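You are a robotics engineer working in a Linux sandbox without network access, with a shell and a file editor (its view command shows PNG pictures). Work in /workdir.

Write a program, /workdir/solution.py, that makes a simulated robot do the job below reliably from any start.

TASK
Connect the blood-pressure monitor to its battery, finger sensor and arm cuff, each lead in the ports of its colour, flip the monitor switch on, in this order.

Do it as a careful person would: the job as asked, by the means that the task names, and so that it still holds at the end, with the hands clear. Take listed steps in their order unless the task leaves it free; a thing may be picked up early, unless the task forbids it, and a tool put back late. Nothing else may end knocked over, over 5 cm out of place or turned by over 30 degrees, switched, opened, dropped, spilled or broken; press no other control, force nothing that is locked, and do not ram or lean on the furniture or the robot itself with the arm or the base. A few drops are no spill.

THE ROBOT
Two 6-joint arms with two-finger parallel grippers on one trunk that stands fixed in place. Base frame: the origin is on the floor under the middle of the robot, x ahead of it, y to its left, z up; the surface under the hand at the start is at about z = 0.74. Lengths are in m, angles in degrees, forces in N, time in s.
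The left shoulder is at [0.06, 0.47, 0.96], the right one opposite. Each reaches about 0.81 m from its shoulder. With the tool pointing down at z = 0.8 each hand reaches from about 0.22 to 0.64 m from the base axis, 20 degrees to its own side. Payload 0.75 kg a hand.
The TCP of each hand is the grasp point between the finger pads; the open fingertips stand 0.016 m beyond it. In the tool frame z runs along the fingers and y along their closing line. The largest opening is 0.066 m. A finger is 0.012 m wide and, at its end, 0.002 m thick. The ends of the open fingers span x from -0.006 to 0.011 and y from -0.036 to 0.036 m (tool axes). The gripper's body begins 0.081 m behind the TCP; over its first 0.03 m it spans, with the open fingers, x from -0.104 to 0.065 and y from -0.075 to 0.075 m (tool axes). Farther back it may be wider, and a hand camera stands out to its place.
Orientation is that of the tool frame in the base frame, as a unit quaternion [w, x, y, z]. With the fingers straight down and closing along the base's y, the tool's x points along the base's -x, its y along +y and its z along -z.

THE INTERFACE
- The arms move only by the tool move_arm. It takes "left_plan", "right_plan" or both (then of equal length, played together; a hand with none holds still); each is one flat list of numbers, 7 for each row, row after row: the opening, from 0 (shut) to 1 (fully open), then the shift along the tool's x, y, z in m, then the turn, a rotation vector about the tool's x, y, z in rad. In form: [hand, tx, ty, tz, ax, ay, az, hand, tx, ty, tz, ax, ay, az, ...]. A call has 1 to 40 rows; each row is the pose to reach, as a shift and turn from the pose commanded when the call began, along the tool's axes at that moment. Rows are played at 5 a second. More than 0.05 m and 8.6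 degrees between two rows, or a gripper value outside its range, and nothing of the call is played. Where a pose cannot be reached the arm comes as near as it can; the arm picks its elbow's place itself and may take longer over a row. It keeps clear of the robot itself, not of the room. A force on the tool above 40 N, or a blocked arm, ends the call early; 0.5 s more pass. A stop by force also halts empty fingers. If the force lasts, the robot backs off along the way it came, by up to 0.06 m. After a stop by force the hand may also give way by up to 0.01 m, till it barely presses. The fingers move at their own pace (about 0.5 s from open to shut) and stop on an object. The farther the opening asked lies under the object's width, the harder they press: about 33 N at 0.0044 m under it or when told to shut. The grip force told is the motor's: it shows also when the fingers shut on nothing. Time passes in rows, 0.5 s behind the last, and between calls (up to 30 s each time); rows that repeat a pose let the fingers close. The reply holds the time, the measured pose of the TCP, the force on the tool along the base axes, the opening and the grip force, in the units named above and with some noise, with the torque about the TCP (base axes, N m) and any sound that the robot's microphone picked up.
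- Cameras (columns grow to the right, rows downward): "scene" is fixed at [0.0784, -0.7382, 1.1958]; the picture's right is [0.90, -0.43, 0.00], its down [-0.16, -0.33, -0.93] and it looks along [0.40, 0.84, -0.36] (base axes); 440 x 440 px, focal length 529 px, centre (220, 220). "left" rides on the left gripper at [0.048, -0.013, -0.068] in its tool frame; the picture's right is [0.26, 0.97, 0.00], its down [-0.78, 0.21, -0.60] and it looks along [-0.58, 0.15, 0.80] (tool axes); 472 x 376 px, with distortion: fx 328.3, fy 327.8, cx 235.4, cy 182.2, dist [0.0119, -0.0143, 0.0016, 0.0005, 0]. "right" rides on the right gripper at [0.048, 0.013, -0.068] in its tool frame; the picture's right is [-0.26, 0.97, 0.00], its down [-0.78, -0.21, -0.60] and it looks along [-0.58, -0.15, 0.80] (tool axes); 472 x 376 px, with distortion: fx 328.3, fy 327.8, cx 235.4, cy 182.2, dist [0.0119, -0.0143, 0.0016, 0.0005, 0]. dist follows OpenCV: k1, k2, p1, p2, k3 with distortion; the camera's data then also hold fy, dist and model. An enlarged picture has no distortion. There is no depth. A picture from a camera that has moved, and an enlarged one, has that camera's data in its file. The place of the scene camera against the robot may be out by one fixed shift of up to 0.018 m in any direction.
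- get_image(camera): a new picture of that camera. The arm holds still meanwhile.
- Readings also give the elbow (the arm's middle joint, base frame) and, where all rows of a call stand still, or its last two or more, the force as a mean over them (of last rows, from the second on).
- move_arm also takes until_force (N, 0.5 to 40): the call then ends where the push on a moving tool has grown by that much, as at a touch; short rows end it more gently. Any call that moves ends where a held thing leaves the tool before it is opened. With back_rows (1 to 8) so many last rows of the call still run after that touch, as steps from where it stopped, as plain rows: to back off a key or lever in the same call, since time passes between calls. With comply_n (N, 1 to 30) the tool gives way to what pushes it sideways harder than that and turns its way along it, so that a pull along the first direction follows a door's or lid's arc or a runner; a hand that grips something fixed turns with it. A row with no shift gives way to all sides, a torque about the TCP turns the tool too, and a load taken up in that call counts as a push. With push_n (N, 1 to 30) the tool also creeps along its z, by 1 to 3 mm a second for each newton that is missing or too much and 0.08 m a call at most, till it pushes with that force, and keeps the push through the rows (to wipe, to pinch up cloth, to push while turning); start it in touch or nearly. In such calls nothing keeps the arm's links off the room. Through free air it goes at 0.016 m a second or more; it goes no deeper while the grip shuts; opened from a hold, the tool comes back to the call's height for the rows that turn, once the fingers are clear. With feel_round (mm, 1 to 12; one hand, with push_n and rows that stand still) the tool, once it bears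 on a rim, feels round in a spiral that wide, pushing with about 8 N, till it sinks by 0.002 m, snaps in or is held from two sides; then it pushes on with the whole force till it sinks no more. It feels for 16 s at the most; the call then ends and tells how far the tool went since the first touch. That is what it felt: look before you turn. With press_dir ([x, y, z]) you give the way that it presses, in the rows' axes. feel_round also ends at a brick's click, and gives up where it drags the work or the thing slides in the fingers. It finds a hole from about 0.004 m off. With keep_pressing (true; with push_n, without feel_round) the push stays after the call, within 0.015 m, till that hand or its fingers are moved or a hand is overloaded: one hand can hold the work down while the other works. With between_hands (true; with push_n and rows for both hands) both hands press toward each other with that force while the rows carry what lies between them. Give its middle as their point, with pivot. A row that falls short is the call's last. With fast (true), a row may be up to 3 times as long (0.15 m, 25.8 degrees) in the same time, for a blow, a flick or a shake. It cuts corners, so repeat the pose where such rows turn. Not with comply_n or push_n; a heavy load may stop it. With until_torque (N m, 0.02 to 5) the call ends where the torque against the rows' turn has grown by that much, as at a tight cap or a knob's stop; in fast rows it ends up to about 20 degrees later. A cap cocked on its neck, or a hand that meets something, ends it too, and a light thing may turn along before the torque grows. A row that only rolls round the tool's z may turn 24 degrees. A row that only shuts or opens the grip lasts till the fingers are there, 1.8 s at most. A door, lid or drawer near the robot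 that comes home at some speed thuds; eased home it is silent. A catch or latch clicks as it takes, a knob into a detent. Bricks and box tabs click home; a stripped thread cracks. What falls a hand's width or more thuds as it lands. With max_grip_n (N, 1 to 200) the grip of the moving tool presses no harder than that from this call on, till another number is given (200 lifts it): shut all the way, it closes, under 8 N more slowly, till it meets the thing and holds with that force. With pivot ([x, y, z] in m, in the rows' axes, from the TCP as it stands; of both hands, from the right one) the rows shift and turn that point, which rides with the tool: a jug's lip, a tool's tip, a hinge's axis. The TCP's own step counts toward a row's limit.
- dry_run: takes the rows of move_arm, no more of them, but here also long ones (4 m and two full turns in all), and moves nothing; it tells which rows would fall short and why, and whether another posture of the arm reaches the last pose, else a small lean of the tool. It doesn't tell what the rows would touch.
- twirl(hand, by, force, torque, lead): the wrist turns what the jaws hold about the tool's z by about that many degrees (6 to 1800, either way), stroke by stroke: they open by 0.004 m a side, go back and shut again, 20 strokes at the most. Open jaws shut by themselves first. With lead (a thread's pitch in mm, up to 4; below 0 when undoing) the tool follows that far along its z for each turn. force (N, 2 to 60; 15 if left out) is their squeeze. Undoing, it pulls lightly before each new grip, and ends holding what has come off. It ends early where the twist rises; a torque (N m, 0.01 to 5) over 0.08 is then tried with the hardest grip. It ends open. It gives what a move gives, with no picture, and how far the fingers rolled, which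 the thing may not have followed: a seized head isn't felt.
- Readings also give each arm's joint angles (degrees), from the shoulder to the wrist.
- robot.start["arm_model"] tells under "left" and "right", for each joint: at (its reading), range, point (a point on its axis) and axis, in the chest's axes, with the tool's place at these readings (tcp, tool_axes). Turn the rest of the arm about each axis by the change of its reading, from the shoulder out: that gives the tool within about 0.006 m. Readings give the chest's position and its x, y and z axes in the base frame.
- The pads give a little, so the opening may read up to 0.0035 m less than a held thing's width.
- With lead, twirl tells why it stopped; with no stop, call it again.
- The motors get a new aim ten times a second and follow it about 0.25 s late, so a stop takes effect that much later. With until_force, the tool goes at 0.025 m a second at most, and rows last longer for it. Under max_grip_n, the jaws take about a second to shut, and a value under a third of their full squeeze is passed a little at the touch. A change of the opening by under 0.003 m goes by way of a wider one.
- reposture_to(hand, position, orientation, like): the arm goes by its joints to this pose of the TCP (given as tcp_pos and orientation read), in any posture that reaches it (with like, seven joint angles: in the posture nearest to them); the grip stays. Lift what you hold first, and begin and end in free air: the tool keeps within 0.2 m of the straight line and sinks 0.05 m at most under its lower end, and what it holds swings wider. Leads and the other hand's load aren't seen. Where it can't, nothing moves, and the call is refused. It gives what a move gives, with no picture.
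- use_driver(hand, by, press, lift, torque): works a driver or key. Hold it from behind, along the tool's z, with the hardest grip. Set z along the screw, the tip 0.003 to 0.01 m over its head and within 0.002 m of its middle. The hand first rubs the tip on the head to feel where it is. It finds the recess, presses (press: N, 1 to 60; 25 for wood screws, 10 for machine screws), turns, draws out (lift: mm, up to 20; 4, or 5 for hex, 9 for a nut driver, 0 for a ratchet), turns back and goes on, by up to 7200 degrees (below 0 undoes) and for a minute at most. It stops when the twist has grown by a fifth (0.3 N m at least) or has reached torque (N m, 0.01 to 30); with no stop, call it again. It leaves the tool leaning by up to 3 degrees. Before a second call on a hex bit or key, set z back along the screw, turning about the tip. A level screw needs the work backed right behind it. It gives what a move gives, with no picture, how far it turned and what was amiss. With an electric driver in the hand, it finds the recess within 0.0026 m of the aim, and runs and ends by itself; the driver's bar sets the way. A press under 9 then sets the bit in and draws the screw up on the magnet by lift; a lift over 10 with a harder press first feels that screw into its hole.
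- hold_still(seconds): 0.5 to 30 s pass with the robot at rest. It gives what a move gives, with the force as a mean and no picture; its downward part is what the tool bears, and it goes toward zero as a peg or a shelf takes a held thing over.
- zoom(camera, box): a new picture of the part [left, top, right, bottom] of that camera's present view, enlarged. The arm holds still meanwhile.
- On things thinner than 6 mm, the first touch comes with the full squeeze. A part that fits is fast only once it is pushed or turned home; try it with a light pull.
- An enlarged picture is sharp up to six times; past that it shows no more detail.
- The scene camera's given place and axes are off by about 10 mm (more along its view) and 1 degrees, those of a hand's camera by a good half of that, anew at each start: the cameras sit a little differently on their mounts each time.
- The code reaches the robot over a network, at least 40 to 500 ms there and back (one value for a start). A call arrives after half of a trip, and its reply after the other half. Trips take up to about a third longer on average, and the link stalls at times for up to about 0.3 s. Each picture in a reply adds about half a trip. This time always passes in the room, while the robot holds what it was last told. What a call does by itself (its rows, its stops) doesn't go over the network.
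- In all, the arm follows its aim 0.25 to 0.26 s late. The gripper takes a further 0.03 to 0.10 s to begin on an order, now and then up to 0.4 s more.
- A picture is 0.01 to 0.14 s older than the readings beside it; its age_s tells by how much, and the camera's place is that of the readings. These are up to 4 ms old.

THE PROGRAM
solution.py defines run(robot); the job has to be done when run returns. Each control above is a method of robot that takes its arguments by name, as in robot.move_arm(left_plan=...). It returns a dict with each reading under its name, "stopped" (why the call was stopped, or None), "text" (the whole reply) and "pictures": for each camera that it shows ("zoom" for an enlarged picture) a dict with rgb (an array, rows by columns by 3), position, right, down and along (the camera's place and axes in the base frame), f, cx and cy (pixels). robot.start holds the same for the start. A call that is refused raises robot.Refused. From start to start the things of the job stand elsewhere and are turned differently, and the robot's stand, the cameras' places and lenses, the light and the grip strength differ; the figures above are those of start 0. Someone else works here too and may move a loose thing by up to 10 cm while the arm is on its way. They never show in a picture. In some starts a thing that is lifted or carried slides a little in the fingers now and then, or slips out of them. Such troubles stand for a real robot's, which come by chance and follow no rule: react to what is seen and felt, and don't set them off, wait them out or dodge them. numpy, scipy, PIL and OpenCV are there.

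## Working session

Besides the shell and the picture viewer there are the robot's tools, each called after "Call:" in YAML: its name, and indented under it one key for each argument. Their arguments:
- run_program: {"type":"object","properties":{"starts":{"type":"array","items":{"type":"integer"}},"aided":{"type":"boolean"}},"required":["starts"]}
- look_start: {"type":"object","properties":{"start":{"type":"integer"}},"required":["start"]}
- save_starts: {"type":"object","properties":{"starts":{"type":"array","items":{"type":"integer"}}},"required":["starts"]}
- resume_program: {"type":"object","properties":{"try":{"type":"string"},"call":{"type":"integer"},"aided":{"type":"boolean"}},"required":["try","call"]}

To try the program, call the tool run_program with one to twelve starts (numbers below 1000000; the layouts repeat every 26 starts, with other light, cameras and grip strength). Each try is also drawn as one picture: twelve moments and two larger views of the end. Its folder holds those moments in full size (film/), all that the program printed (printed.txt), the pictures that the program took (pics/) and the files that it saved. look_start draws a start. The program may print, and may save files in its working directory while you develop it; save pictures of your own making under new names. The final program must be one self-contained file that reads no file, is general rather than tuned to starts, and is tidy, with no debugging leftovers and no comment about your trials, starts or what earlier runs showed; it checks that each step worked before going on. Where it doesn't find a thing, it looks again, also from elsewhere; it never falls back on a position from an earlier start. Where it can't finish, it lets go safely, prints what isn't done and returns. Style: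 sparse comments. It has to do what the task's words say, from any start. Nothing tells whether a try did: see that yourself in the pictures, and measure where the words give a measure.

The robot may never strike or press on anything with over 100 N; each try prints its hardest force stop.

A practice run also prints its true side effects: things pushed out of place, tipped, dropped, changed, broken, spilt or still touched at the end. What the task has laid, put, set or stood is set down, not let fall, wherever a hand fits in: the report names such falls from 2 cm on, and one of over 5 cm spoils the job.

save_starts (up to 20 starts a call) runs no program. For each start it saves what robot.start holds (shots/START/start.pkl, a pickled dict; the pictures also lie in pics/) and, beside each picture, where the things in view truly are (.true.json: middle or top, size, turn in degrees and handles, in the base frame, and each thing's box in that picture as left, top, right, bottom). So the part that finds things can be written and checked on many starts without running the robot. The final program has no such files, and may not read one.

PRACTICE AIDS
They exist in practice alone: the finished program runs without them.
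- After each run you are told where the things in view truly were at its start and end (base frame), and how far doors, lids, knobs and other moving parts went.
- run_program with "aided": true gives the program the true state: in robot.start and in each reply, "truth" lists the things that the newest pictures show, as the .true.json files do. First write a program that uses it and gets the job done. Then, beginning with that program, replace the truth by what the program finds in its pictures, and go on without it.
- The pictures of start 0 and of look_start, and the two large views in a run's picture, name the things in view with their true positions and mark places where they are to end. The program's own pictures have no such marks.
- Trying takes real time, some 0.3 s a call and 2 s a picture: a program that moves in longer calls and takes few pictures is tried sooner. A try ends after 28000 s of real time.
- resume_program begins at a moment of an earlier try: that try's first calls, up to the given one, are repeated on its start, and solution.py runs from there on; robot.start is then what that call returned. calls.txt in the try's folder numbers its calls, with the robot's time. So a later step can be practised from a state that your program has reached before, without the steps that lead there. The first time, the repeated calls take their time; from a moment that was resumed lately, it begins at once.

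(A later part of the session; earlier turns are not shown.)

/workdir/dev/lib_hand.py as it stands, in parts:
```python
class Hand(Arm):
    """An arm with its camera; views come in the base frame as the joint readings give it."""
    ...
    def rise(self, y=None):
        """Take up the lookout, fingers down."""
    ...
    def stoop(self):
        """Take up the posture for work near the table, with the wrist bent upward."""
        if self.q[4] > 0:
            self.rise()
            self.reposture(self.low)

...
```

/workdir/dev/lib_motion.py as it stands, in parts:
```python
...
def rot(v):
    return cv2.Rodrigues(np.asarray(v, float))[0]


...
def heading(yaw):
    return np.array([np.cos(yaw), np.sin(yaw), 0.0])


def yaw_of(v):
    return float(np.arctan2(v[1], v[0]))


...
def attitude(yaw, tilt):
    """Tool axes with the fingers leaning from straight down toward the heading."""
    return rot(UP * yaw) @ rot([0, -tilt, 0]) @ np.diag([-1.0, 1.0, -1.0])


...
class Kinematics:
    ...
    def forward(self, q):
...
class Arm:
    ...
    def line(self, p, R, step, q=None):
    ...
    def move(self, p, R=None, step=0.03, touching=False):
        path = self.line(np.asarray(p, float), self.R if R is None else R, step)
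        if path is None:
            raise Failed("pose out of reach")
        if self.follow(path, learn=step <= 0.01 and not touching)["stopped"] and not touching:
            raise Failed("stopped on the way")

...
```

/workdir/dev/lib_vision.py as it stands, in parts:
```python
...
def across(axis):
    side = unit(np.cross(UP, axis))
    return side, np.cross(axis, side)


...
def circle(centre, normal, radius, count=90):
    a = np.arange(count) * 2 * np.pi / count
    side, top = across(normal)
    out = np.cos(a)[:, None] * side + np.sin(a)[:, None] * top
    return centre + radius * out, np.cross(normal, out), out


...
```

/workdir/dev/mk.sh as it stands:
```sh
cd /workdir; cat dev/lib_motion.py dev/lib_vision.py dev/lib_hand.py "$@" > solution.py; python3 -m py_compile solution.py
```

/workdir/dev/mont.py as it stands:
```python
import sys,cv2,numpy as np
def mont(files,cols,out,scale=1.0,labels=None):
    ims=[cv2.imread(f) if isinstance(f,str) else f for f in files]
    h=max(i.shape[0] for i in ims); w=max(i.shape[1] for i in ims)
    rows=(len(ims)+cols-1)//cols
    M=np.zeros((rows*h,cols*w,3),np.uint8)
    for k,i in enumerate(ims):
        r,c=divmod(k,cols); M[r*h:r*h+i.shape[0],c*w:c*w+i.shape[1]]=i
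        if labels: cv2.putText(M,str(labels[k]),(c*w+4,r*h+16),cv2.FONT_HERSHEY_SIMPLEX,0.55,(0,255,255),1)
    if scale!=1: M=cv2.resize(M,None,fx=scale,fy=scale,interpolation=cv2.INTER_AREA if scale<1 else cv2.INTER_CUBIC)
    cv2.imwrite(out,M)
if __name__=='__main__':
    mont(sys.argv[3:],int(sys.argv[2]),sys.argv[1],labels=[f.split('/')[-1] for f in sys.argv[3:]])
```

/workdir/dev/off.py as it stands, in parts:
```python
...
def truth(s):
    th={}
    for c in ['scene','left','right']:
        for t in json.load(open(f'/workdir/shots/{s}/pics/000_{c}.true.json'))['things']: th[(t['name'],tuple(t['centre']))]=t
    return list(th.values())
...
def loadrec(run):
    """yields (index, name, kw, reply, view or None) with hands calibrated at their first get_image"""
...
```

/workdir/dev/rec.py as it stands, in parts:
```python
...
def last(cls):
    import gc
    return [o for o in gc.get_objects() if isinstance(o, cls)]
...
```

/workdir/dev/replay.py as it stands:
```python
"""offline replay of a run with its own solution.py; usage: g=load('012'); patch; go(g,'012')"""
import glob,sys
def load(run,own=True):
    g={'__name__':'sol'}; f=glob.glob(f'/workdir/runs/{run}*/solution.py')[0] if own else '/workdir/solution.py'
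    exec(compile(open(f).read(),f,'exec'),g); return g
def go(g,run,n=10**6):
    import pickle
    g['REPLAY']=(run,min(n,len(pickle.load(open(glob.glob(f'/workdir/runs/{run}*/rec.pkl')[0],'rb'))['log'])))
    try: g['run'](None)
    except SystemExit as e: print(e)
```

View /workdir/dev/m.png

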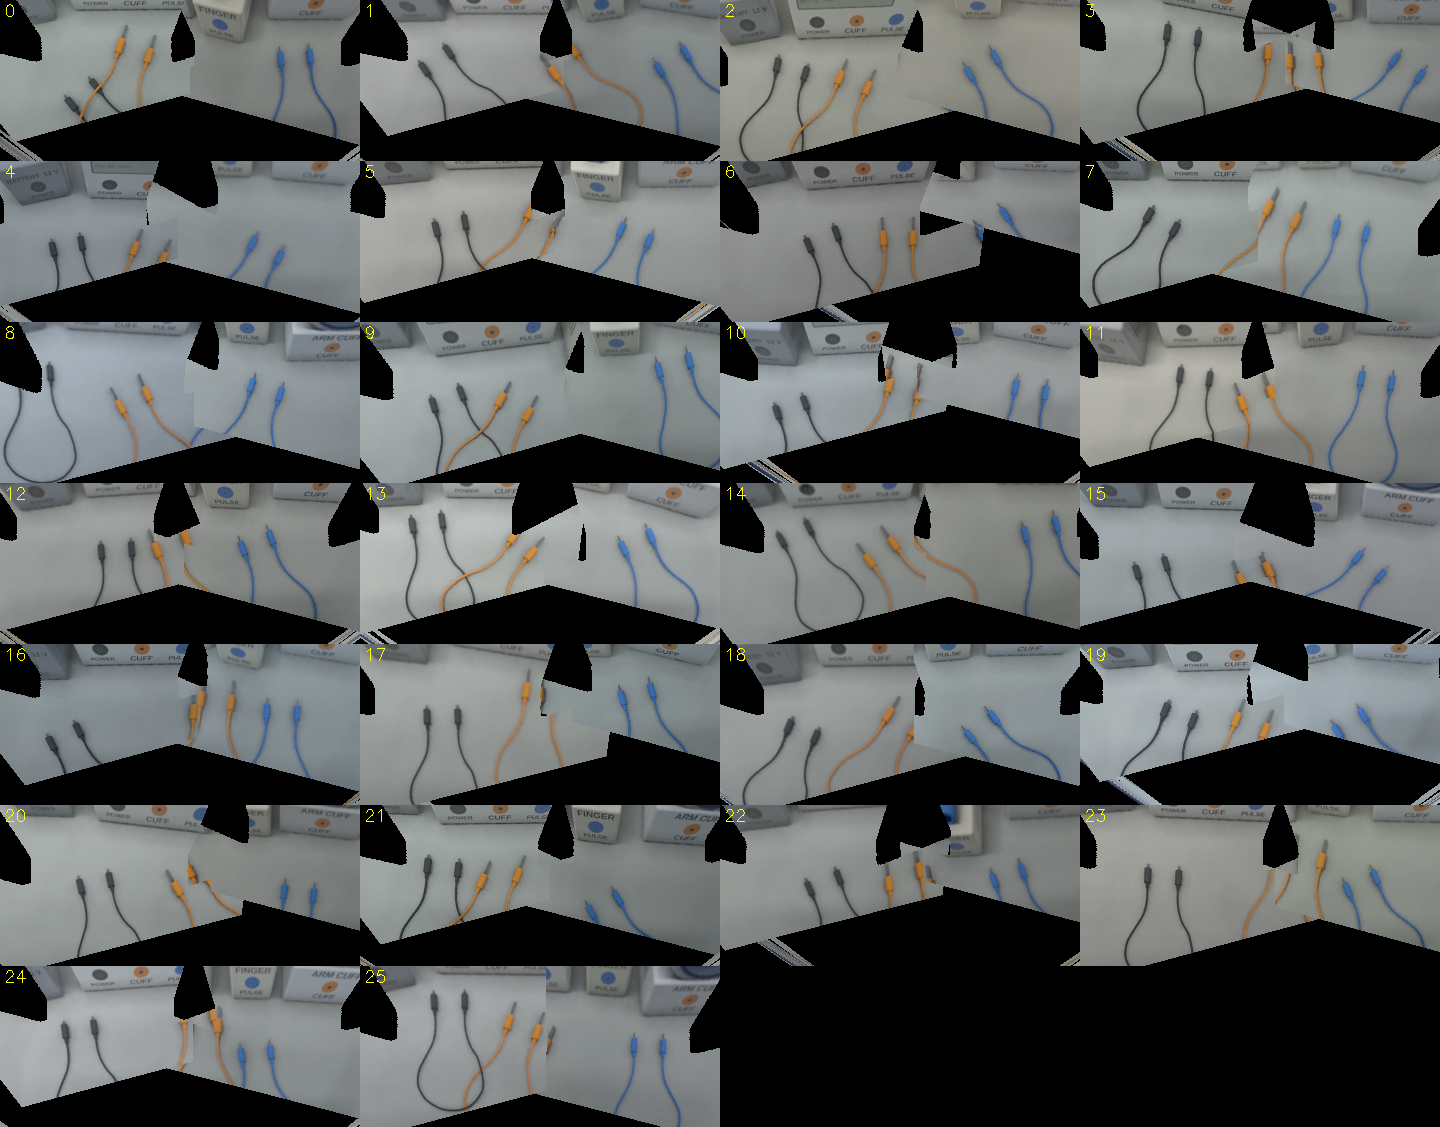

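```bash
cd /workdir/dev; cat > k2.py <<'E'
from off import *
class R: pass
rb=R(); rb.start=pickle.load(open('/workdir/shots/0/start.pkl','rb'))
h=Hand(rb,'right')
print('right hand: largest y reachable (mm) by x, yaw; elbow>52 | elbow>40')
for x in(0.30,0.33,0.36,0.39,0.42,0.45,0.48):
    row=[]
    for yaw in(-30,-15,0,15,30,45):
        b=[None,None]
        for y in np.arange(-0.12,0.22,0.005):
            p=h.line(np.array([x-0.0045,y,0.758]),attitude(np.radians(yaw),np.pi/4),0.03,h.low)
            if p is not None and p[-1][2]>0.9 and p[-1][1]<1.1: b[0]=round(y*1e3)
            if p is not None and p[-1][2]>0.7: b[1]=round(y*1e3)
        row.append(f'{yaw}: {b[0]}|{b[1]}')
    print(x,*row,sep='   ')
print(np.degrees(h.kin.limits).round())
for run in('014_start17','014_start8','014_start0'):
    L=loadrec(run); last=None; out=[]
    for i,n,kw,r,v in L:
        if v is not None: last=(v,r)
        if n=='move_arm':
            for s in('left','right'):
                if s+'_plan' in kw and kw[s+'_plan'][0]==0 and last and last[0].opening>0.1 and last[0].side==s and last[0].hand[0][2]<0.78:
                    p,Rr,_=last[0].hand; c=p+Rr@[0.005,0,0.0118]
                    T=[np.array(t['centre']) for t in last[1]['truth'] if t['name'].endswith('plug')]
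                    t=min(T,key=lambda t:np.linalg.norm(t-c)); out.append(f"{s[0]}{(t[:2]*100).round().astype(int).tolist()}{((c-t)*1e3).round().astype(int).tolist()}"); last=None
    print(run,*out)
E
python3 k2.py
```

```text
right hand: largest y reachable (mm) by x, yaw; elbow>52 | elbow>40
0.3   -30: 5|30   -15: 40|65   0: 75|100   15: 115|140   30: 145|170   45: 170|195
0.33   -30: -5|20   -15: 35|60   0: 70|95   15: 105|130   30: 135|165   45: 160|185
0.36   -30: -15|15   -15: 25|50   0: 65|90   15: 100|125   30: 130|155   45: 150|175
0.39   -30: -25|5   -15: 15|40   0: 55|80   15: 90|115   30: 115|145   45: 135|165
0.42   -30: -35|-10   -15: 5|30   0: 40|70   15: 75|105   30: 105|130   45: 125|150
0.45   -30: -50|-25   -15: -10|20   0: 30|55   15: 65|90   30: 90|120   45: 105|135
0.48   -30: -70|-40   -15: -25|0   0: 15|40   15: 45|75   30: 70|100   45: 85|115
[[-175.  175.]
 [-104.   70.]
 [   2.  178.]
 [-175.  175.]
 [-105.  126.]
 [-175.  175.]]
014_start17 l[39, 22][-1, -12, 1] l[40, 16][-1, -13, 1] r[44, -18][-3, 2, 6] r[45, -24][-10, -3, 5] r[45, -23][-11, -5, 4] l[46, 4][-10, -9, 4] r[46, -3][-17, -3, 1]
014_start8 l[44, 28][4, -16, -7] l[44, 28][3, -17, -8] l[44, 28][4, -16, -7] l[44, 28][5, -17, -7] r[45, -14][3, 1, -3] r[44, -20][2, 0, -4] l[43, 5][4, -23, 1] l[39, 8][7, -23, -2] r[42, -3][-6, 0, -4] l[39, 9][7, -23, -2]
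014_start0 l[35, 20][6, -5, 1] l[35, 20][7, -4, 1] r[45, -22][1, -10, 3] r[45, -22][0, -11, 2] r[42, -25][-9, -9, 0] r[42, -25][-9, -8, 1] l[48, 9][-9, -5, -2] l[45, 4][-8, -5, 0] r[43, -3][-12, -8, -2] r[43, -3][-12, -7, -2]
```

```bash
cd /workdir/dev; cat > j1.py <<'E'
import sys,numpy as np,pickle
from replay import *
run=sys.argv[1]; g=load(run); LOG=[]
op=g['Arm'].play
def play(s,commands,**o):
    q0,qc0=s.q.copy(),s.qc.copy(); r=op(s,commands,**o)
    LOG.append((len(g['REC'].log),s.side,q0,qc0,s.q.copy(),commands[-1].copy(),s.lead_up.copy(),s.lead_down.copy(),len(commands),s.force.copy())); return r
g['Arm'].play=play
go(g,run,int(sys.argv[2])); pickle.dump(LOG,open(f'/tmp/j_{run}.pkl','wb'))
E
time python3 j1.py 014_start0 340; python3 - <<'E'
import pickle,numpy as np
np.set_printoptions(precision=2,suppress=True,linewidth=200,floatmode='fixed',sign=' ')
d=np.degrees
for i,s,q0,qc0,q,qc,lu,ld,n,F in pickle.load(open('/tmp/j_014_start0.pkl','rb')):
    if 142<=i<=157 or 172<=i<=186 or 194<=i<=204: print(i,'dqc',d(qc-qc0)[:3],'dq',d(q-q0),'lag',d(qc-q))
E
```

```text
end of record
142 dqc [ -8.63   2.08 -11.90] dq [ -8.08   2.52 -12.80  12.49  -0.56 -26.31] lag [-0.17 -0.54 -0.72 -0.06 -0.17 -0.05]
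144 dqc [-1.57  1.93 -4.33] dq [-1.55  2.00 -4.21  0.05 -0.24  0.06] lag [-0.18 -0.61 -0.84 -0.11  0.07 -0.10]
146 dqc [-1.00  1.40 -2.96] dq [-0.94  1.40 -2.92 -0.16  0.13 -0.06] lag [-0.24 -0.61 -0.87  0.04 -0.06 -0.05]
148 dqc [-0.58  0.65 -1.27] dq [-0.65  0.68 -1.62  0.68 -0.02 -0.65] lag [-0.17 -0.64 -0.53 -0.64 -0.04  0.60]
149 dqc [-0.39  0.41 -0.83] dq [-0.31  0.33 -0.81 -0.15 -0.11  0.33] lag [-0.25 -0.56 -0.55 -0.49  0.07  0.27]
151 dqc [-0.13  0.25 -0.36] dq [-0.08  0.33 -0.57 -0.20 -0.28  0.48] lag [-0.31 -0.65 -0.34 -0.28  0.36 -0.21]
152 dqc [-0.02  0.34 -0.54] dq [-0.06  0.49 -0.56 -0.14  0.04 -0.10] lag [-0.27 -0.79 -0.33 -0.15  0.31 -0.10]
153 dqc [-0.12  0.20 -0.31] dq [-0.10  0.17 -0.41  0.16 -0.10 -0.32] lag [-0.29 -0.76 -0.23 -0.31  0.41  0.21]
154 dqc [-0.11  0.19 -0.40] dq [-0.12  0.22 -0.32 -0.06  0.05  0.15] lag [-0.28 -0.79 -0.30 -0.25  0.36  0.06]
155 dqc [-0.12  0.20 -0.33] dq [-0.03  0.04 -0.03  0.01  0.09  0.12] lag [-0.37 -0.63 -0.60 -0.26  0.27 -0.06]
156 dqc [-0.10  0.10 -0.18] dq [-0.02 -0.00  0.02 -0.00  0.09  0.15] lag [-0.46 -0.53 -0.80 -0.26  0.18 -0.21]
157 dqc [-0.12  0.15 -0.26] dq [-0.01  0.09 -0.16  0.05 -0.04 -0.08] lag [-0.57 -0.46 -0.90 -0.30  0.22 -0.13]
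172 dqc [ 1.50 -1.86  3.09] dq [ 1.52 -1.93  2.87  1.13 -1.04 -5.04] lag [ 0.26 -1.37  0.20  0.25 -0.10 -0.39]
174 dqc [-2.11  2.78 -5.09] dq [-1.74  0.41 -4.13  0.09 -0.06 -0.33] lag [-0.11  1.00 -0.76  0.16 -0.03 -0.06]
176 dqc [-1.04  2.78 -2.79] dq [-0.95  2.67 -2.44 -0.30  0.21  0.50] lag [-0.20  1.11 -1.11  0.46 -0.24 -0.56]
178 dqc [-0.55  1.06 -1.54] dq [-0.58  1.34 -2.21  0.26 -0.24 -0.62] lag [-0.18  0.83 -0.44  0.20 -0.01  0.06]
179 dqc [-0.31  0.45 -0.78] dq [-0.23  0.53 -0.79 -0.01 -0.06  0.15] lag [-0.25  0.76 -0.43  0.21  0.06 -0.09]
181 dqc [-0.15  0.21 -0.40] dq [-0.18  0.11 -0.28 -0.02 -0.02 -0.11] lag [-0.22  0.85 -0.55  0.23  0.08  0.02]
182 dqc [-0.11  0.19 -0.33] dq [-0.07  0.41 -0.73  0.07 -0.17  0.09] lag [-0.26  0.63 -0.14  0.16  0.25 -0.07]
183 dqc [-0.09  0.26 -0.50] dq [-0.09  0.30 -0.61  0.03 -0.03 -0.21] lag [-0.26  0.59 -0.03  0.13  0.28  0.14]
184 dqc [-0.17  0.31 -0.55] dq [-0.06  0.22 -0.39  0.10 -0.16  0.01] lag [-0.38  0.67 -0.19  0.03  0.44  0.13]
185 dqc [-0.07  0.20 -0.39] dq [-0.01  0.06 -0.09  0.02 -0.02 -0.05] lag [-0.44  0.81 -0.49  0.00  0.46  0.18]
186 dqc [-0.08  0.14 -0.25] dq [-0.04 -0.01 -0.04  0.24  0.06  0.55] lag [-0.48  0.96 -0.71 -0.24  0.40 -0.37]
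194 dqc [-0.99  1.35 -2.51] dq [-0.99  1.20 -2.46  0.40 -0.22 -0.26] lag [-0.09  0.96 -0.66 -0.03 -0.23  0.00]
196 dqc [-0.54  0.99 -1.74] dq [-0.46  0.98 -1.75 -0.20  0.03  0.17] lag [-0.17  0.97 -0.65  0.18 -0.27 -0.17]
197 dqc [-0.31  0.49 -0.77] dq [-0.36  0.58 -0.99  0.24 -0.00 -0.40] lag [-0.12  0.88 -0.43 -0.07 -0.26  0.23]
199 dqc [-0.19  0.11 -0.30] dq [-0.16  0.09 -0.27 -0.03 -0.20 -0.03] lag [-0.15  0.90 -0.46 -0.03 -0.07  0.26]
200 dqc [-0.07  0.27 -0.48] dq [-0.09  0.24 -0.16 -0.17  0.19  0.24] lag [-0.13  0.93 -0.77  0.14 -0.26  0.02]
201 dqc [-0.11  0.11 -0.12] dq [-0.15  0.14 -0.20 -0.07  0.13  0.05] lag [-0.09  0.90 -0.69  0.21 -0.39 -0.03]
202 dqc [-0.12  0.13 -0.20] dq [ 0.01  0.37 -0.51 -0.13 -0.25  0.44] lag [-0.23  0.66 -0.37  0.34 -0.14 -0.47]
203 dqc [-0.04  0.32 -0.54] dq [-0.01  0.31 -0.63  0.34 -0.26 -0.31] lag [-0.25  0.67 -0.29 -0.01  0.12 -0.16]
204 dqc [-0.13  0.28 -0.62] dq [ 0.08  0.34 -0.62  0.24 -0.14 -0.21] lag [-0.46  0.61 -0.29 -0.25  0.26  0.05]
real	0m21.031s
user	0m20.919s
sys	0m0.173s
```

```bash
cd /workdir/dev; python3 - <<'E'
import pickle,glob,numpy as np
old=pickle.load(open(glob.glob('/workdir/runs/014_start0/rec.pkl')[0],'rb'))
for i in list(range(144,158))+list(range(194,205)):
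    n,kw,r=old['log'][i-1]
    if 'right_tcp_pos' in r: print(i,r['right_tcp_pos'],r['right_orientation'],[r['right_joint angles'][k] for k in(0,1,3,4,5,6)], r['left_orientation'],r['left_joint angles'][:2])
    else: print(i,n,{k:np.round(v,6).tolist() for k,v in r['pictures']['zoom'].items() if k in('position','along')})
E
```

```text
144 [0.4721, -0.0167, 0.7923] [0.342, -0.023, 0.939, -0.016] [58.1, 53.1, 66.3, 132.5, -48.6, -96.0] [-0.001, 0.0, 1.0, 0.002] [45.0, -3.9]
145 zoom {'position': [0.3918, -0.0051, 0.8133], 'along': [0.9624, -0.1331, -0.2368]}
146 [0.4858, -0.0139, 0.7946] [0.35, -0.013, 0.937, -0.008] [57.2, 54.5, 63.3, 132.5, -48.5, -96.2] [-0.001, 0.0, 1.0, 0.002] [45.0, -3.9]
147 zoom {'position': [0.4052, -0.0017, 0.8147], 'along': [0.9642, -0.1407, -0.2249]}
148 [0.493, -0.0135, 0.7956] [0.35, -0.007, 0.937, -0.004] [56.6, 55.2, 61.7, 133.0, -48.6, -96.7] [-0.001, 0.0, 1.0, 0.002] [45.0, -3.9]
149 [0.4974, -0.0137, 0.797] [0.353, -0.001, 0.936, -0.002] [56.2, 55.6, 60.8, 132.9, -48.8, -96.4] [-0.001, 0.0, 1.0, 0.001] [45.0, -4.0]
150 zoom {'position': [0.417, -0.0004, 0.8171], 'along': [0.9631, -0.1555, -0.22]}
151 [0.4994, -0.0138, 0.7971] [0.355, 0.004, 0.935, -0.002] [56.1, 55.9, 60.4, 132.6, -48.8, -95.9] [-0.001, 0.0, 1.0, 0.001] [45.0, -4.0]
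152 [0.5009, -0.013, 0.7954] [0.356, 0.003, 0.934, -0.002] [56.1, 56.3, 59.8, 132.6, -48.8, -96.1] [-0.001, 0.0, 1.0, 0.001] [45.0, -4.0]
153 [0.5022, -0.0128, 0.7957] [0.356, 0.003, 0.934, -0.002] [56.0, 56.5, 59.5, 132.7, -48.9, -96.4] [-0.001, 0.0, 1.0, 0.001] [45.0, -4.0]
154 [0.5038, -0.0128, 0.7953] [0.357, 0.005, 0.934, -0.001] [55.9, 56.7, 59.0, 132.7, -49.0, -96.2] [0.0, 0.0, 1.0, 0.001] [45.0, -4.0]
155 [0.5041, -0.0127, 0.7951] [0.357, 0.006, 0.934, 0.0] [55.8, 56.8, 59.0, 132.7, -48.9, -96.1] [0.0, 0.0, 1.0, 0.001] [45.0, -4.0]
156 [0.5042, -0.0126, 0.795] [0.357, 0.007, 0.934, 0.001] [55.8, 56.8, 59.0, 132.7, -48.8, -95.9] [0.0, 0.0, 1.0, 0.001] [45.0, -4.0]
157 [0.5045, -0.0124, 0.7949] [0.357, 0.007, 0.934, 0.001] [55.8, 56.8, 58.9, 132.7, -48.8, -95.9] [0.0, 0.0, 1.0, 0.001] [45.0, -4.0]
194 [0.4865, -0.016, 0.7961] [0.348, -0.015, 0.937, -0.008] [56.9, 54.0, 63.9, 132.6, -48.2, -96.6] [0.0, -0.001, 1.0, -0.001] [44.9, -4.1]
195 zoom {'position': [0.4063, -0.0043, 0.8166], 'along': [0.9643, -0.1379, -0.2262]}
196 [0.4939, -0.0144, 0.7962] [0.353, -0.009, 0.936, -0.004] [56.5, 55.0, 62.2, 132.5, -48.2, -96.5] [0.0, -0.001, 1.0, -0.001] [44.9, -4.1]
197 [0.4981, -0.0144, 0.7953] [0.353, -0.007, 0.935, -0.003] [56.1, 55.6, 61.1, 132.6, -48.3, -96.7] [0.0, -0.001, 1.0, -0.001] [44.9, -4.1]
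198 zoom {'position': [0.4173, -0.0019, 0.8152], 'along': [0.9649, -0.1473, -0.2178]}
199 [0.5, -0.0154, 0.796] [0.354, -0.005, 0.935, -0.004] [55.9, 55.7, 60.9, 132.5, -48.3, -96.7] [0.0, -0.001, 1.0, -0.001] [44.9, -4.1]
200 [0.5012, -0.0154, 0.7947] [0.355, -0.004, 0.935, -0.003] [55.9, 55.9, 60.8, 132.4, -48.1, -96.5] [0.0, -0.001, 1.0, -0.001] [44.9, -4.1]
201 [0.5029, -0.0156, 0.7946] [0.356, -0.003, 0.935, -0.002] [55.7, 56.1, 60.5, 132.3, -48.1, -96.6] [0.0, -0.001, 1.0, -0.001] [44.9, -4.1]
202 [0.5038, -0.0152, 0.7938] [0.357, 0.001, 0.934, -0.002] [55.7, 56.4, 60.1, 132.3, -48.2, -96.2] [0.0, -0.001, 1.0, -0.001] [44.9, -4.1]
203 [0.5044, -0.0143, 0.7935] [0.356, 0.002, 0.934, -0.002] [55.7, 56.7, 59.5, 132.5, -48.5, -96.4] [0.0, -0.001, 1.0, -0.001] [44.9, -4.1]
204 [0.5044, -0.0124, 0.793] [0.356, 0.002, 0.935, -0.001] [55.8, 57.0, 58.9, 132.8, -48.6, -96.6] [0.0, -0.001, 1.0, -0.001] [44.9, -4.1]
```

```bash
cd /workdir/dev; cat > x1.py <<'E'


def run(robot):
    np.set_printoptions(precision=1, suppress=True, linewidth=220, sign=' ', floatmode='fixed')
    h = Hand(robot, "right"); h.rise(); h.stoop()
    R = attitude(0, np.pi / 4)
    h.move([0.40, 0.03, 0.83], R); h.move([0.425, 0.03, 0.83], R, step=0.005)
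    out = []
    def raw(tag, n, row, rows=1):
        P, Q = [], []
        for k in range(n):
            r = robot.move_arm(right_plan=list(np.ravel([[1, *(np.array(row) * (j + 1) / rows)] for j in range(rows)])))
            P.append(r['right_tcp_pos']); Q.append(np.array(r['right_joint angles'])[Kinematics.USED])
        P, Q = np.array(P) * 1e3, np.array(Q)
        out.append(tag)
        for name, v in zip(['x', 'y', 'z', 'q0', 'q1', 'q2', 'q3', 'q4', 'q5'], np.c_[P, Q].T):
            out.append(f'  {name:2} {v[0]:7.1f} {v - v[0]}')
    raw('still', 6, [0] * 6)
    raw('x 0.3mm', 24, [*(R.T @ [0.0003, 0, 0]), 0, 0, 0])
    raw('y -0.3mm', 20, [*(R.T @ [0, -0.0003, 0]), 0, 0, 0])
    raw('roll 0.1deg', 16, [0, 0, 0, 0, 0, np.radians(0.1)])
    open('x.txt', 'w').write('\n'.join(out))
E
sh mk.sh dev/x1.py
```

```text
(no output)
```

Call:
run_program:
  starts: [0]
  aided: true

```text
start 0: the program ran to its end; ended at 77 s after 70 calls; force stops 0; side effects: none; picture: runs/015_start0/film.png
truly, at the start (base frame, m): orange lead middle [0.326, 0.118, 0.748]; orange plug middle [0.47, 0.099, 0.747], turned -110.0 degrees; orange plug middle [0.449, 0.042, 0.747], turned -110.0 degrees; black lead middle [0.262, 0.1, 0.743]; black plug middle [0.348, 0.201, 0.747], turned -54.0 degrees; black plug middle [0.384, 0.152, 0.747], turned -54.0 degrees; blue lead middle [0.319, -0.26, 0.743]; blue plug middle [0.448, -0.22, 0.746], turned -85.0 degrees; blue plug middle [0.453, -0.28, 0.746], turned -85.0 degrees; monitor switch middle [0.57, -0.014, 0.915], turned to -10.0 degrees (shut -10.0, open 10.0); finger sensor middle [0.555, -0.122, 0.798], turned -105.0 degrees; blood-pressure monitor middle [0.6, 0.07, 0.843], turned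 -90.0 degrees; arm cuff middle [0.593, -0.279, 0.854], turned -91.0 degrees; battery pack middle [0.571, 0.289, 0.808], turned -79.0 degrees
truly, at the end (base frame, m): orange lead middle [0.326, 0.118, 0.748]; orange plug middle [0.47, 0.099, 0.747], turned -110.0 degrees; orange plug middle [0.449, 0.042, 0.747], turned -110.0 degrees; black lead middle [0.262, 0.1, 0.743]; black plug middle [0.348, 0.201, 0.747], turned -54.0 degrees; black plug middle [0.384, 0.152, 0.747], turned -54.0 degrees; blue lead middle [0.319, -0.26, 0.743]; blue plug middle [0.448, -0.22, 0.746], turned -85.0 degrees; blue plug middle [0.453, -0.28, 0.746], turned -85.0 degrees; monitor switch middle [0.57, -0.014, 0.915], turned to -10.0 degrees (shut -10.0, open 10.0); blood-pressure monitor middle [0.6, 0.07, 0.843], turned -90.0 degrees; finger sensor middle [0.555, -0.122, 0.798], turned -105.0 degrees; battery pack middle [0.571, 0.289, 0.808], turned -79.0 degrees; arm cuff middle [0.593, -0.279, 0.854], turned -91.0 degrees; float dome middle [0.425, 0.46, 0.757], turned 90.0 degrees
truly, parts that move: monitor switch turns from -10 (shut) to 10 (open) degrees: -10 at the start, -10 to -10 on the way, -10 at the end
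```

```bash
cat /workdir/runs/015*/x.txt
```

```text
still
  x    423.1 [ 0.0  0.1  0.3  0.1  0.2  0.4]
  y     23.4 [ 0.0  0.2  0.3  0.5  0.6  0.7]
  z    811.2 [ 0.0  0.1  0.2  0.4  0.5  0.5]
  q0    65.8 [ 0.0 -0.1 -0.1 -0.1 -0.1 -0.1]
  q1    54.1 [ 0.0  0.0  0.0  0.0  0.0  0.1]
  q2    62.1 [ 0.0  0.0 -0.1 -0.1 -0.2 -0.2]
  q3   129.7 [ 0.0  0.0  0.0  0.0  0.0  0.0]
  q4   -56.5 [ 0.0  0.0  0.0  0.0  0.0  0.0]
  q5   -88.6 [ 0.0  0.0  0.0  0.0 -0.1 -0.1]
x 0.3mm
  x    423.6 [ 0.0  0.2  0.4  0.5  1.0  1.1  1.2  1.3  1.5  1.5  1.7  1.9  2.7  2.8  3.0  3.1  3.2  3.7  4.3  4.5  4.6  4.6  4.8  5.8]
  y     24.1 [ 0.0 -0.2 -0.1  0.0  0.3  0.2  0.2  0.2  0.3  0.3  0.5  0.6  0.1  0.1  0.1  0.1  0.1 -0.1 -0.5 -0.3 -0.2 -0.2  0.0 -0.4]
  z    811.7 [ 0.0 -0.2 -0.1 -0.1 -0.3 -0.5 -0.5 -0.6 -0.5 -0.3 -0.2 -0.1 -0.1 -0.2 -0.3 -0.3 -0.4 -1.3 -1.1 -1.0 -0.9 -1.0 -0.9 -0.8]
  q0    65.7 [ 0.0  0.0  0.0 -0.1 -0.1 -0.1 -0.1 -0.1 -0.1 -0.1 -0.2 -0.2 -0.3 -0.3 -0.3 -0.3 -0.3 -0.4 -0.4 -0.4 -0.5 -0.5 -0.5 -0.6]
  q1    54.2 [ 0.0  0.0  0.0  0.0  0.0  0.1  0.1  0.1  0.1  0.1  0.1  0.2  0.2  0.2  0.2  0.2  0.2  0.4  0.4  0.4  0.4  0.4  0.5  0.5]
  q2    61.9 [ 0.0  0.0 -0.1 -0.1 -0.2 -0.2 -0.2 -0.2 -0.3 -0.3 -0.4 -0.4 -0.5 -0.5 -0.5 -0.6 -0.6 -0.6 -0.7 -0.7 -0.8 -0.8 -0.9 -0.9]
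  q3   129.7 [ 0.0  0.1  0.1  0.1  0.1  0.1  0.1  0.1  0.1  0.2  0.2  0.2  0.2  0.2  0.2  0.2  0.2  0.2  0.2  0.2  0.2  0.3  0.3  0.3]
  q4   -56.5 [ 0.0  0.0  0.0  0.0  0.1  0.1  0.1  0.1  0.1  0.1  0.1  0.1  0.1  0.1  0.2  0.2  0.2  0.2  0.2  0.2  0.2  0.2  0.2  0.2]
  q5   -88.7 [ 0.0 -0.1 -0.1 -0.1 -0.1 -0.1 -0.1 -0.3 -0.3 -0.4 -0.4 -0.4 -0.4 -0.4 -0.4 -0.4 -0.4 -0.7 -0.7 -0.7 -0.7 -0.9 -0.9 -0.9]
y -0.3mm
  x    429.6 [ 0.0  0.2  0.3  0.9  0.9  0.9  0.7  0.7  0.7  0.8  0.7  0.8  0.2  0.1 -0.5 -0.5 -0.8 -0.8 -0.8 -0.4]
  y     23.8 [ 0.0  0.1  0.1  0.2  0.0 -0.2 -0.2 -0.4 -0.6 -0.7 -1.0 -1.4 -2.0 -2.2 -3.3 -3.6 -4.3 -4.5 -4.7 -4.8]
  z    811.1 [ 0.0  0.0 -0.1 -0.5 -0.8 -1.0 -1.3 -1.6 -1.8 -2.1 -2.6 -2.7 -4.1 -4.3 -6.3 -6.6 -7.9 -8.1 -8.2 -8.3]
  q0    65.1 [ 0.0  0.0  0.0 -0.1 -0.1 -0.1 -0.1 -0.1 -0.1 -0.1 -0.1 -0.1 -0.1 -0.1 -0.1 -0.2 -0.2 -0.2 -0.2 -0.2]
  q1    54.7 [ 0.0  0.0  0.0  0.0  0.0  0.1  0.1  0.1  0.1  0.1  0.1  0.1  0.1  0.1  0.1  0.1  0.1  0.1  0.1  0.1]
  q2    60.9 [ 0.0  0.0  0.0  0.0  0.0  0.0  0.0  0.1  0.1  0.2  0.2  0.3  0.5  0.5  0.9  1.0  1.2  1.3  1.3  1.3]
  q3   130.0 [ 0.0  0.0  0.0  0.0  0.0  0.0  0.0  0.0  0.0  0.0  0.0  0.0  0.0  0.0 -0.2 -0.2 -0.2 -0.2 -0.2 -0.3]
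  q4   -56.3 [ 0.0  0.0  0.0  0.1  0.1  0.2  0.2  0.2  0.2  0.2  0.3  0.3  0.3  0.3  0.5  0.5  0.6  0.6  0.6  0.7]
  q5   -89.6 [ 0.0  0.0  0.0  0.0  0.0  0.0  0.0  0.0  0.0  0.0  0.1  0.1  0.2  0.2  0.4  0.4  0.5  0.5  0.5  0.5]
roll 0.1deg
  x    429.4 [ 0.0  0.1  0.5  0.5  0.4  0.4  0.3  0.3  0.4  0.4  0.4  0.4  0.4  0.4  0.4  0.1]
  y     18.6 [ 0.0 -0.2 -0.7 -0.7 -0.6 -0.8 -0.9 -1.0 -1.2 -1.2 -1.3 -1.3 -1.3 -1.6 -1.7 -1.8]
  z    802.8 [ 0.0 -0.1  0.5  0.5  0.0 -0.2 -0.3 -0.4 -0.5 -0.5 -0.5 -0.4 -0.4 -0.4 -0.3 -0.3]
  q0    64.9 [ 0.0  0.0 -0.1 -0.1 -0.1 -0.1 -0.1 -0.1 -0.1 -0.1 -0.1 -0.1 -0.1 -0.1 -0.1 -0.1]
  q1    54.8 [ 0.0  0.0  0.0  0.0  0.0  0.0 -0.1 -0.1 -0.1 -0.1 -0.1 -0.1 -0.1 -0.1 -0.1 -0.1]
  q2    62.3 [ 0.0  0.0  0.0  0.0  0.1  0.2  0.2  0.3  0.3  0.3  0.3  0.3  0.3  0.3  0.3  0.3]
  q3   129.7 [ 0.0  0.0 -0.3 -0.3 -0.3 -0.3 -0.3 -0.3 -0.3 -0.3 -0.3 -0.3 -0.3 -0.2 -0.2 -0.2]
  q4   -55.6 [ 0.0  0.0 -0.1 -0.1  0.1  0.1  0.1  0.1  0.1  0.1  0.1  0.1  0.1  0.0  0.0 -0.1]
  q5   -89.1 [ 0.0  0.0  0.7  0.7  0.9  0.9  0.9  0.9  1.2  1.2  1.2  1.2  1.2  1.4  1.4  1.4]
```

```bash
cd /workdir/dev; cat > k3.py <<'E'
from off import *
rows=[]
for s in range(26):
    class R: pass
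    rb=R(); rb.start=pickle.load(open(f'/workdir/shots/{s}/start.pkl','rb'))
    m=[t for t in truth(s) if t['name'].startswith('blood')][0]; a=heading(np.radians(m['yaw']+90)); side=across(a)[0]
    out=[s,round(m['yaw']+90)]
    for hs,off,back in(('right',-.072,.0165),('left',0,.0085)):
        h=Hand(rb,hs); c=np.r_[m['centre'][:2],0.785]-0.065*a+off*side
        for roll in(0,15,25):
            Rr=rot(a*np.radians(roll)*-h.sign)@attitude(yaw_of(a),np.pi/4)
            p=h.line(c-back*a+0.011*(Rr@[-.707,0,-.707]),Rr,0.03,h.low)
            out.append(round(np.degrees(p[-1][2])) if p else None)
    rows.append(out)
for r in sorted(rows,key=lambda r:r[2] or 0)[:9]: print(r)
print(sorted(r[5] for r in rows)[:6])
print([ (t['name'],t['size']) for t in truth(0) if 'lead' not in t['name']][:12])
E
python3 k3.py; ls ../runs/014_start17/film; python3 - <<'E'
import cv2,glob,numpy as np
fs=sorted(glob.glob('/workdir/runs/014_start17/film/*.png')); f0=sorted(glob.glob('/workdir/runs/014_start0/film/*.png'))
ims=[cv2.imread(fs[5])[150:440,0:290],cv2.imread(fs[9])[0:290,0:290],cv2.imread(f0[7])[90:380,130:420]]
cv2.imwrite('/workdir/dev/m.png',np.hstack([cv2.resize((255*(i/255.)**0.45).astype(np.uint8),None,fx=1.5,fy=1.5,interpolation=cv2.INTER_CUBIC) for i in ims]))
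E
```

```text
[11, 0, 52, 67, 74, 78, 88, 93]
[0, 0, 53, 68, 75, 74, 84, 90]
[1, 0, 53, 68, 75, 74, 84, 90]
[5, 0, 53, 68, 75, 74, 84, 90]
[7, 0, 53, 68, 75, 74, 84, 90]
[8, 0, 53, 68, 75, 74, 84, 90]
[12, 0, 53, 67, 75, 74, 84, 90]
[13, 0, 53, 68, 75, 74, 84, 90]
[15, 0, 53, 68, 75, 74, 84, 90]
[73, 74, 74, 74, 74, 74]
00_0s.png
01_29s.png
02_57s.png
03_80s.png
04_103s.png
05_128s.png
06_169s.png
07_208s.png
08_258s.png
09_320s.png
10_420s.png
11_507s.pngTraceback (most recent call last):
  File "/workdir/dev/k3.py", line 17, in <module>
    print([ (t['name'],t['size']) for t in truth(0) if 'lead' not in t['name']][:12])
                       ~^^^^^^^^
KeyError: 'size'
Traceback (most recent call last):
  File "<stdin>", line 4, in <module>
ValueError: all the input array dimensions except for the concatenation axis must match exactly, but along dimension 0, the array at index 0 has size 375 and the array at index 1 has size 435
```

View /workdir/dev/m.png

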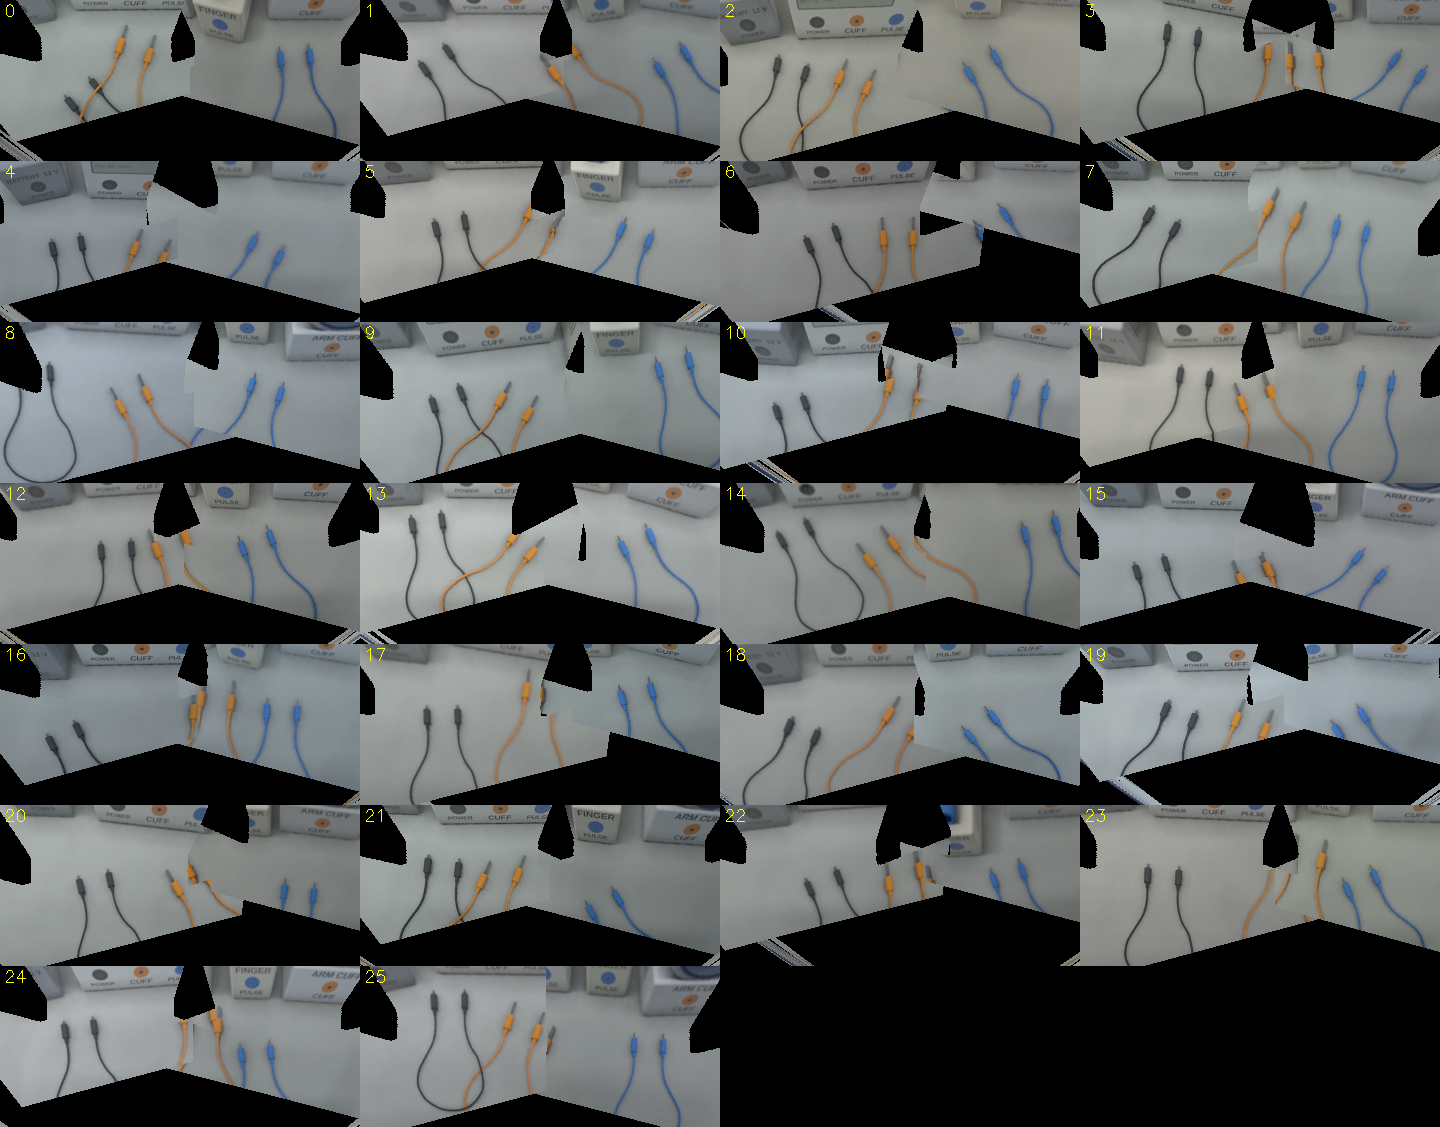

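```bash
cd /workdir/dev; python3 - <<'E'
import cv2,glob,numpy as np
fs=sorted(glob.glob('/workdir/runs/014_start17/film/*.png')); f0=sorted(glob.glob('/workdir/runs/014_start0/film/*.png'))
print(cv2.imread(fs[5]).shape)
ims=[cv2.imread(fs[5])[160:400,0:240],cv2.imread(fs[9])[0:240,0:240],cv2.imread(f0[7])[90:330,110:350]]
cv2.imwrite('/workdir/dev/m.png',np.hstack([cv2.resize((255*(i/255.)**0.45).astype(np.uint8),None,fx=1.6,fy=1.6,interpolation=cv2.INTER_CUBIC) for i in ims]))
E
```

```text
(400, 640, 3)
```

View /workdir/dev/m.png

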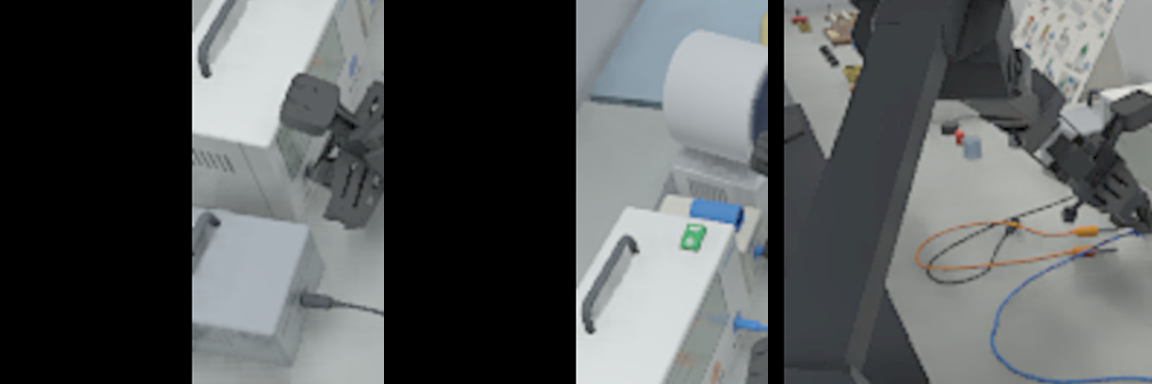

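```bash
cd /workdir/dev; cat > j1.py <<'E'
import sys,numpy as np,pickle
from replay import *
run=sys.argv[1]; g=load(run); LOG=[]
op=g['Arm'].play
def play(s,commands,**o):
    q0,qc0=s.q.copy(),s.qc.copy(); r=op(s,commands,**o)
    tau=s.kin.forward(s.q)[2].T@np.r_[s.force,r[s.side+'_torque']]
    LOG.append((len(g['REC'].log),s.side,q0,qc0,s.q.copy(),s.qc.copy(),tau,bool(r['stopped']),s.p.copy(),len(commands))); return r
g['Arm'].play=play
go(g,run,int(sys.argv[2])); pickle.dump(LOG,open(f'/tmp/j_{run}.pkl','wb'))
E
python3 j1.py 014_start0 600 & python3 j1.py 014_start17 600; wait; python3 - <<'E'
import pickle,numpy as np,cv2
K=np.array([165.0, 265.0, 300.0, 70.0, 150.0, 20.0]); d=np.degrees
im=np.full((2*3*130,1300,3),255,np.uint8)
for r,run in enumerate(('014_start0','014_start17')):
    L=[l for l in pickle.load(open(f'/tmp/j_{run}.pkl','rb')) if l[1]=='right']
    lag=np.array([l[5]-l[4] for l in L]); tau=np.array([l[6] for l in L]); stop=np.array([l[7] for l in L])
    ok=~stop[1:]&~stop[:-1]&(np.diff([l[0] for l in L])<3)
    dl,dt=np.diff(lag,axis=0)[ok],np.diff(tau,axis=0)[ok]
    k=-(dt*dt).sum(0)/(dt*dl).sum(0); print(run,'K',k.round(),'resid deg',d(np.median(np.abs(dl+dt/k),axis=0)).round(3),'friction',np.median(np.abs(tau),axis=0).round(2))
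    for j in range(3):
        y0=(r*3+j)*130+65; cv2.line(im,(0,y0),(1300,y0),(200,200,200),1); cv2.putText(im,f'{run} q{j} (22px/deg)',(2,y0-50),0,.4,(0,0,0))
        for i,l in enumerate(L):
            x=int(i*1300/len(L)); cv2.circle(im,(x,int(y0-22*d(lag[i,j]))),1,(200,150,0),-1); cv2.circle(im,(x,int(y0-22*d(lag[i,j]+tau[i,j]/K[j]))),2,(0,0,255),-1)
            if stop[i]: cv2.line(im,(x,y0-60),(x,y0+60),(0,180,0),1)
            if i and abs(np.sign(l[4][4])-np.sign(L[i-1][4][4]))>1: cv2.line(im,(x,y0-60),(x,y0-40),(0,0,0),1)
cv2.imwrite('m.png',im)
E
```

```text
Traceback (most recent call last):
  File "/workdir/runs/014_start17/solution.py", line 1150, in run
    try: _run(REC)
         ~~~~^^^^^
  File "/workdir/runs/014_start17/solution.py", line 1098, in run
    note('taken switch', job.switch_on())  #D
                         ~~~~~~~~~~~~~^^
  File "/workdir/runs/014_start17/solution.py", line 1079, in switch_on
    hand.move(spot + 0.012 * UP - pose @ finger, pose, 0.008)
    ~~~~~~~~~^^^^^^^^^^^^^^^^^^^^^^^^^^^^^^^^^^^^^^^^^^^^^^^^
  File "/workdir/runs/014_start17/solution.py", line 163, in move
    raise Failed("stopped on the way")
sol.Failed: stopped on the way

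014_start0 K [  857.   453.   449.  2494. -4631.   400.] resid deg [0.123 0.194 0.201 0.209 0.173 0.23 ] friction [1.44 0.96 4.49 0.7  2.61 0.06]
014_start17 K [ 1560.   560.   429.   468. -5533.    83.] resid deg [0.143 0.159 0.205 0.201 0.19  0.237] friction [1.05 0.89 4.28 0.79 2.17 0.06]
```

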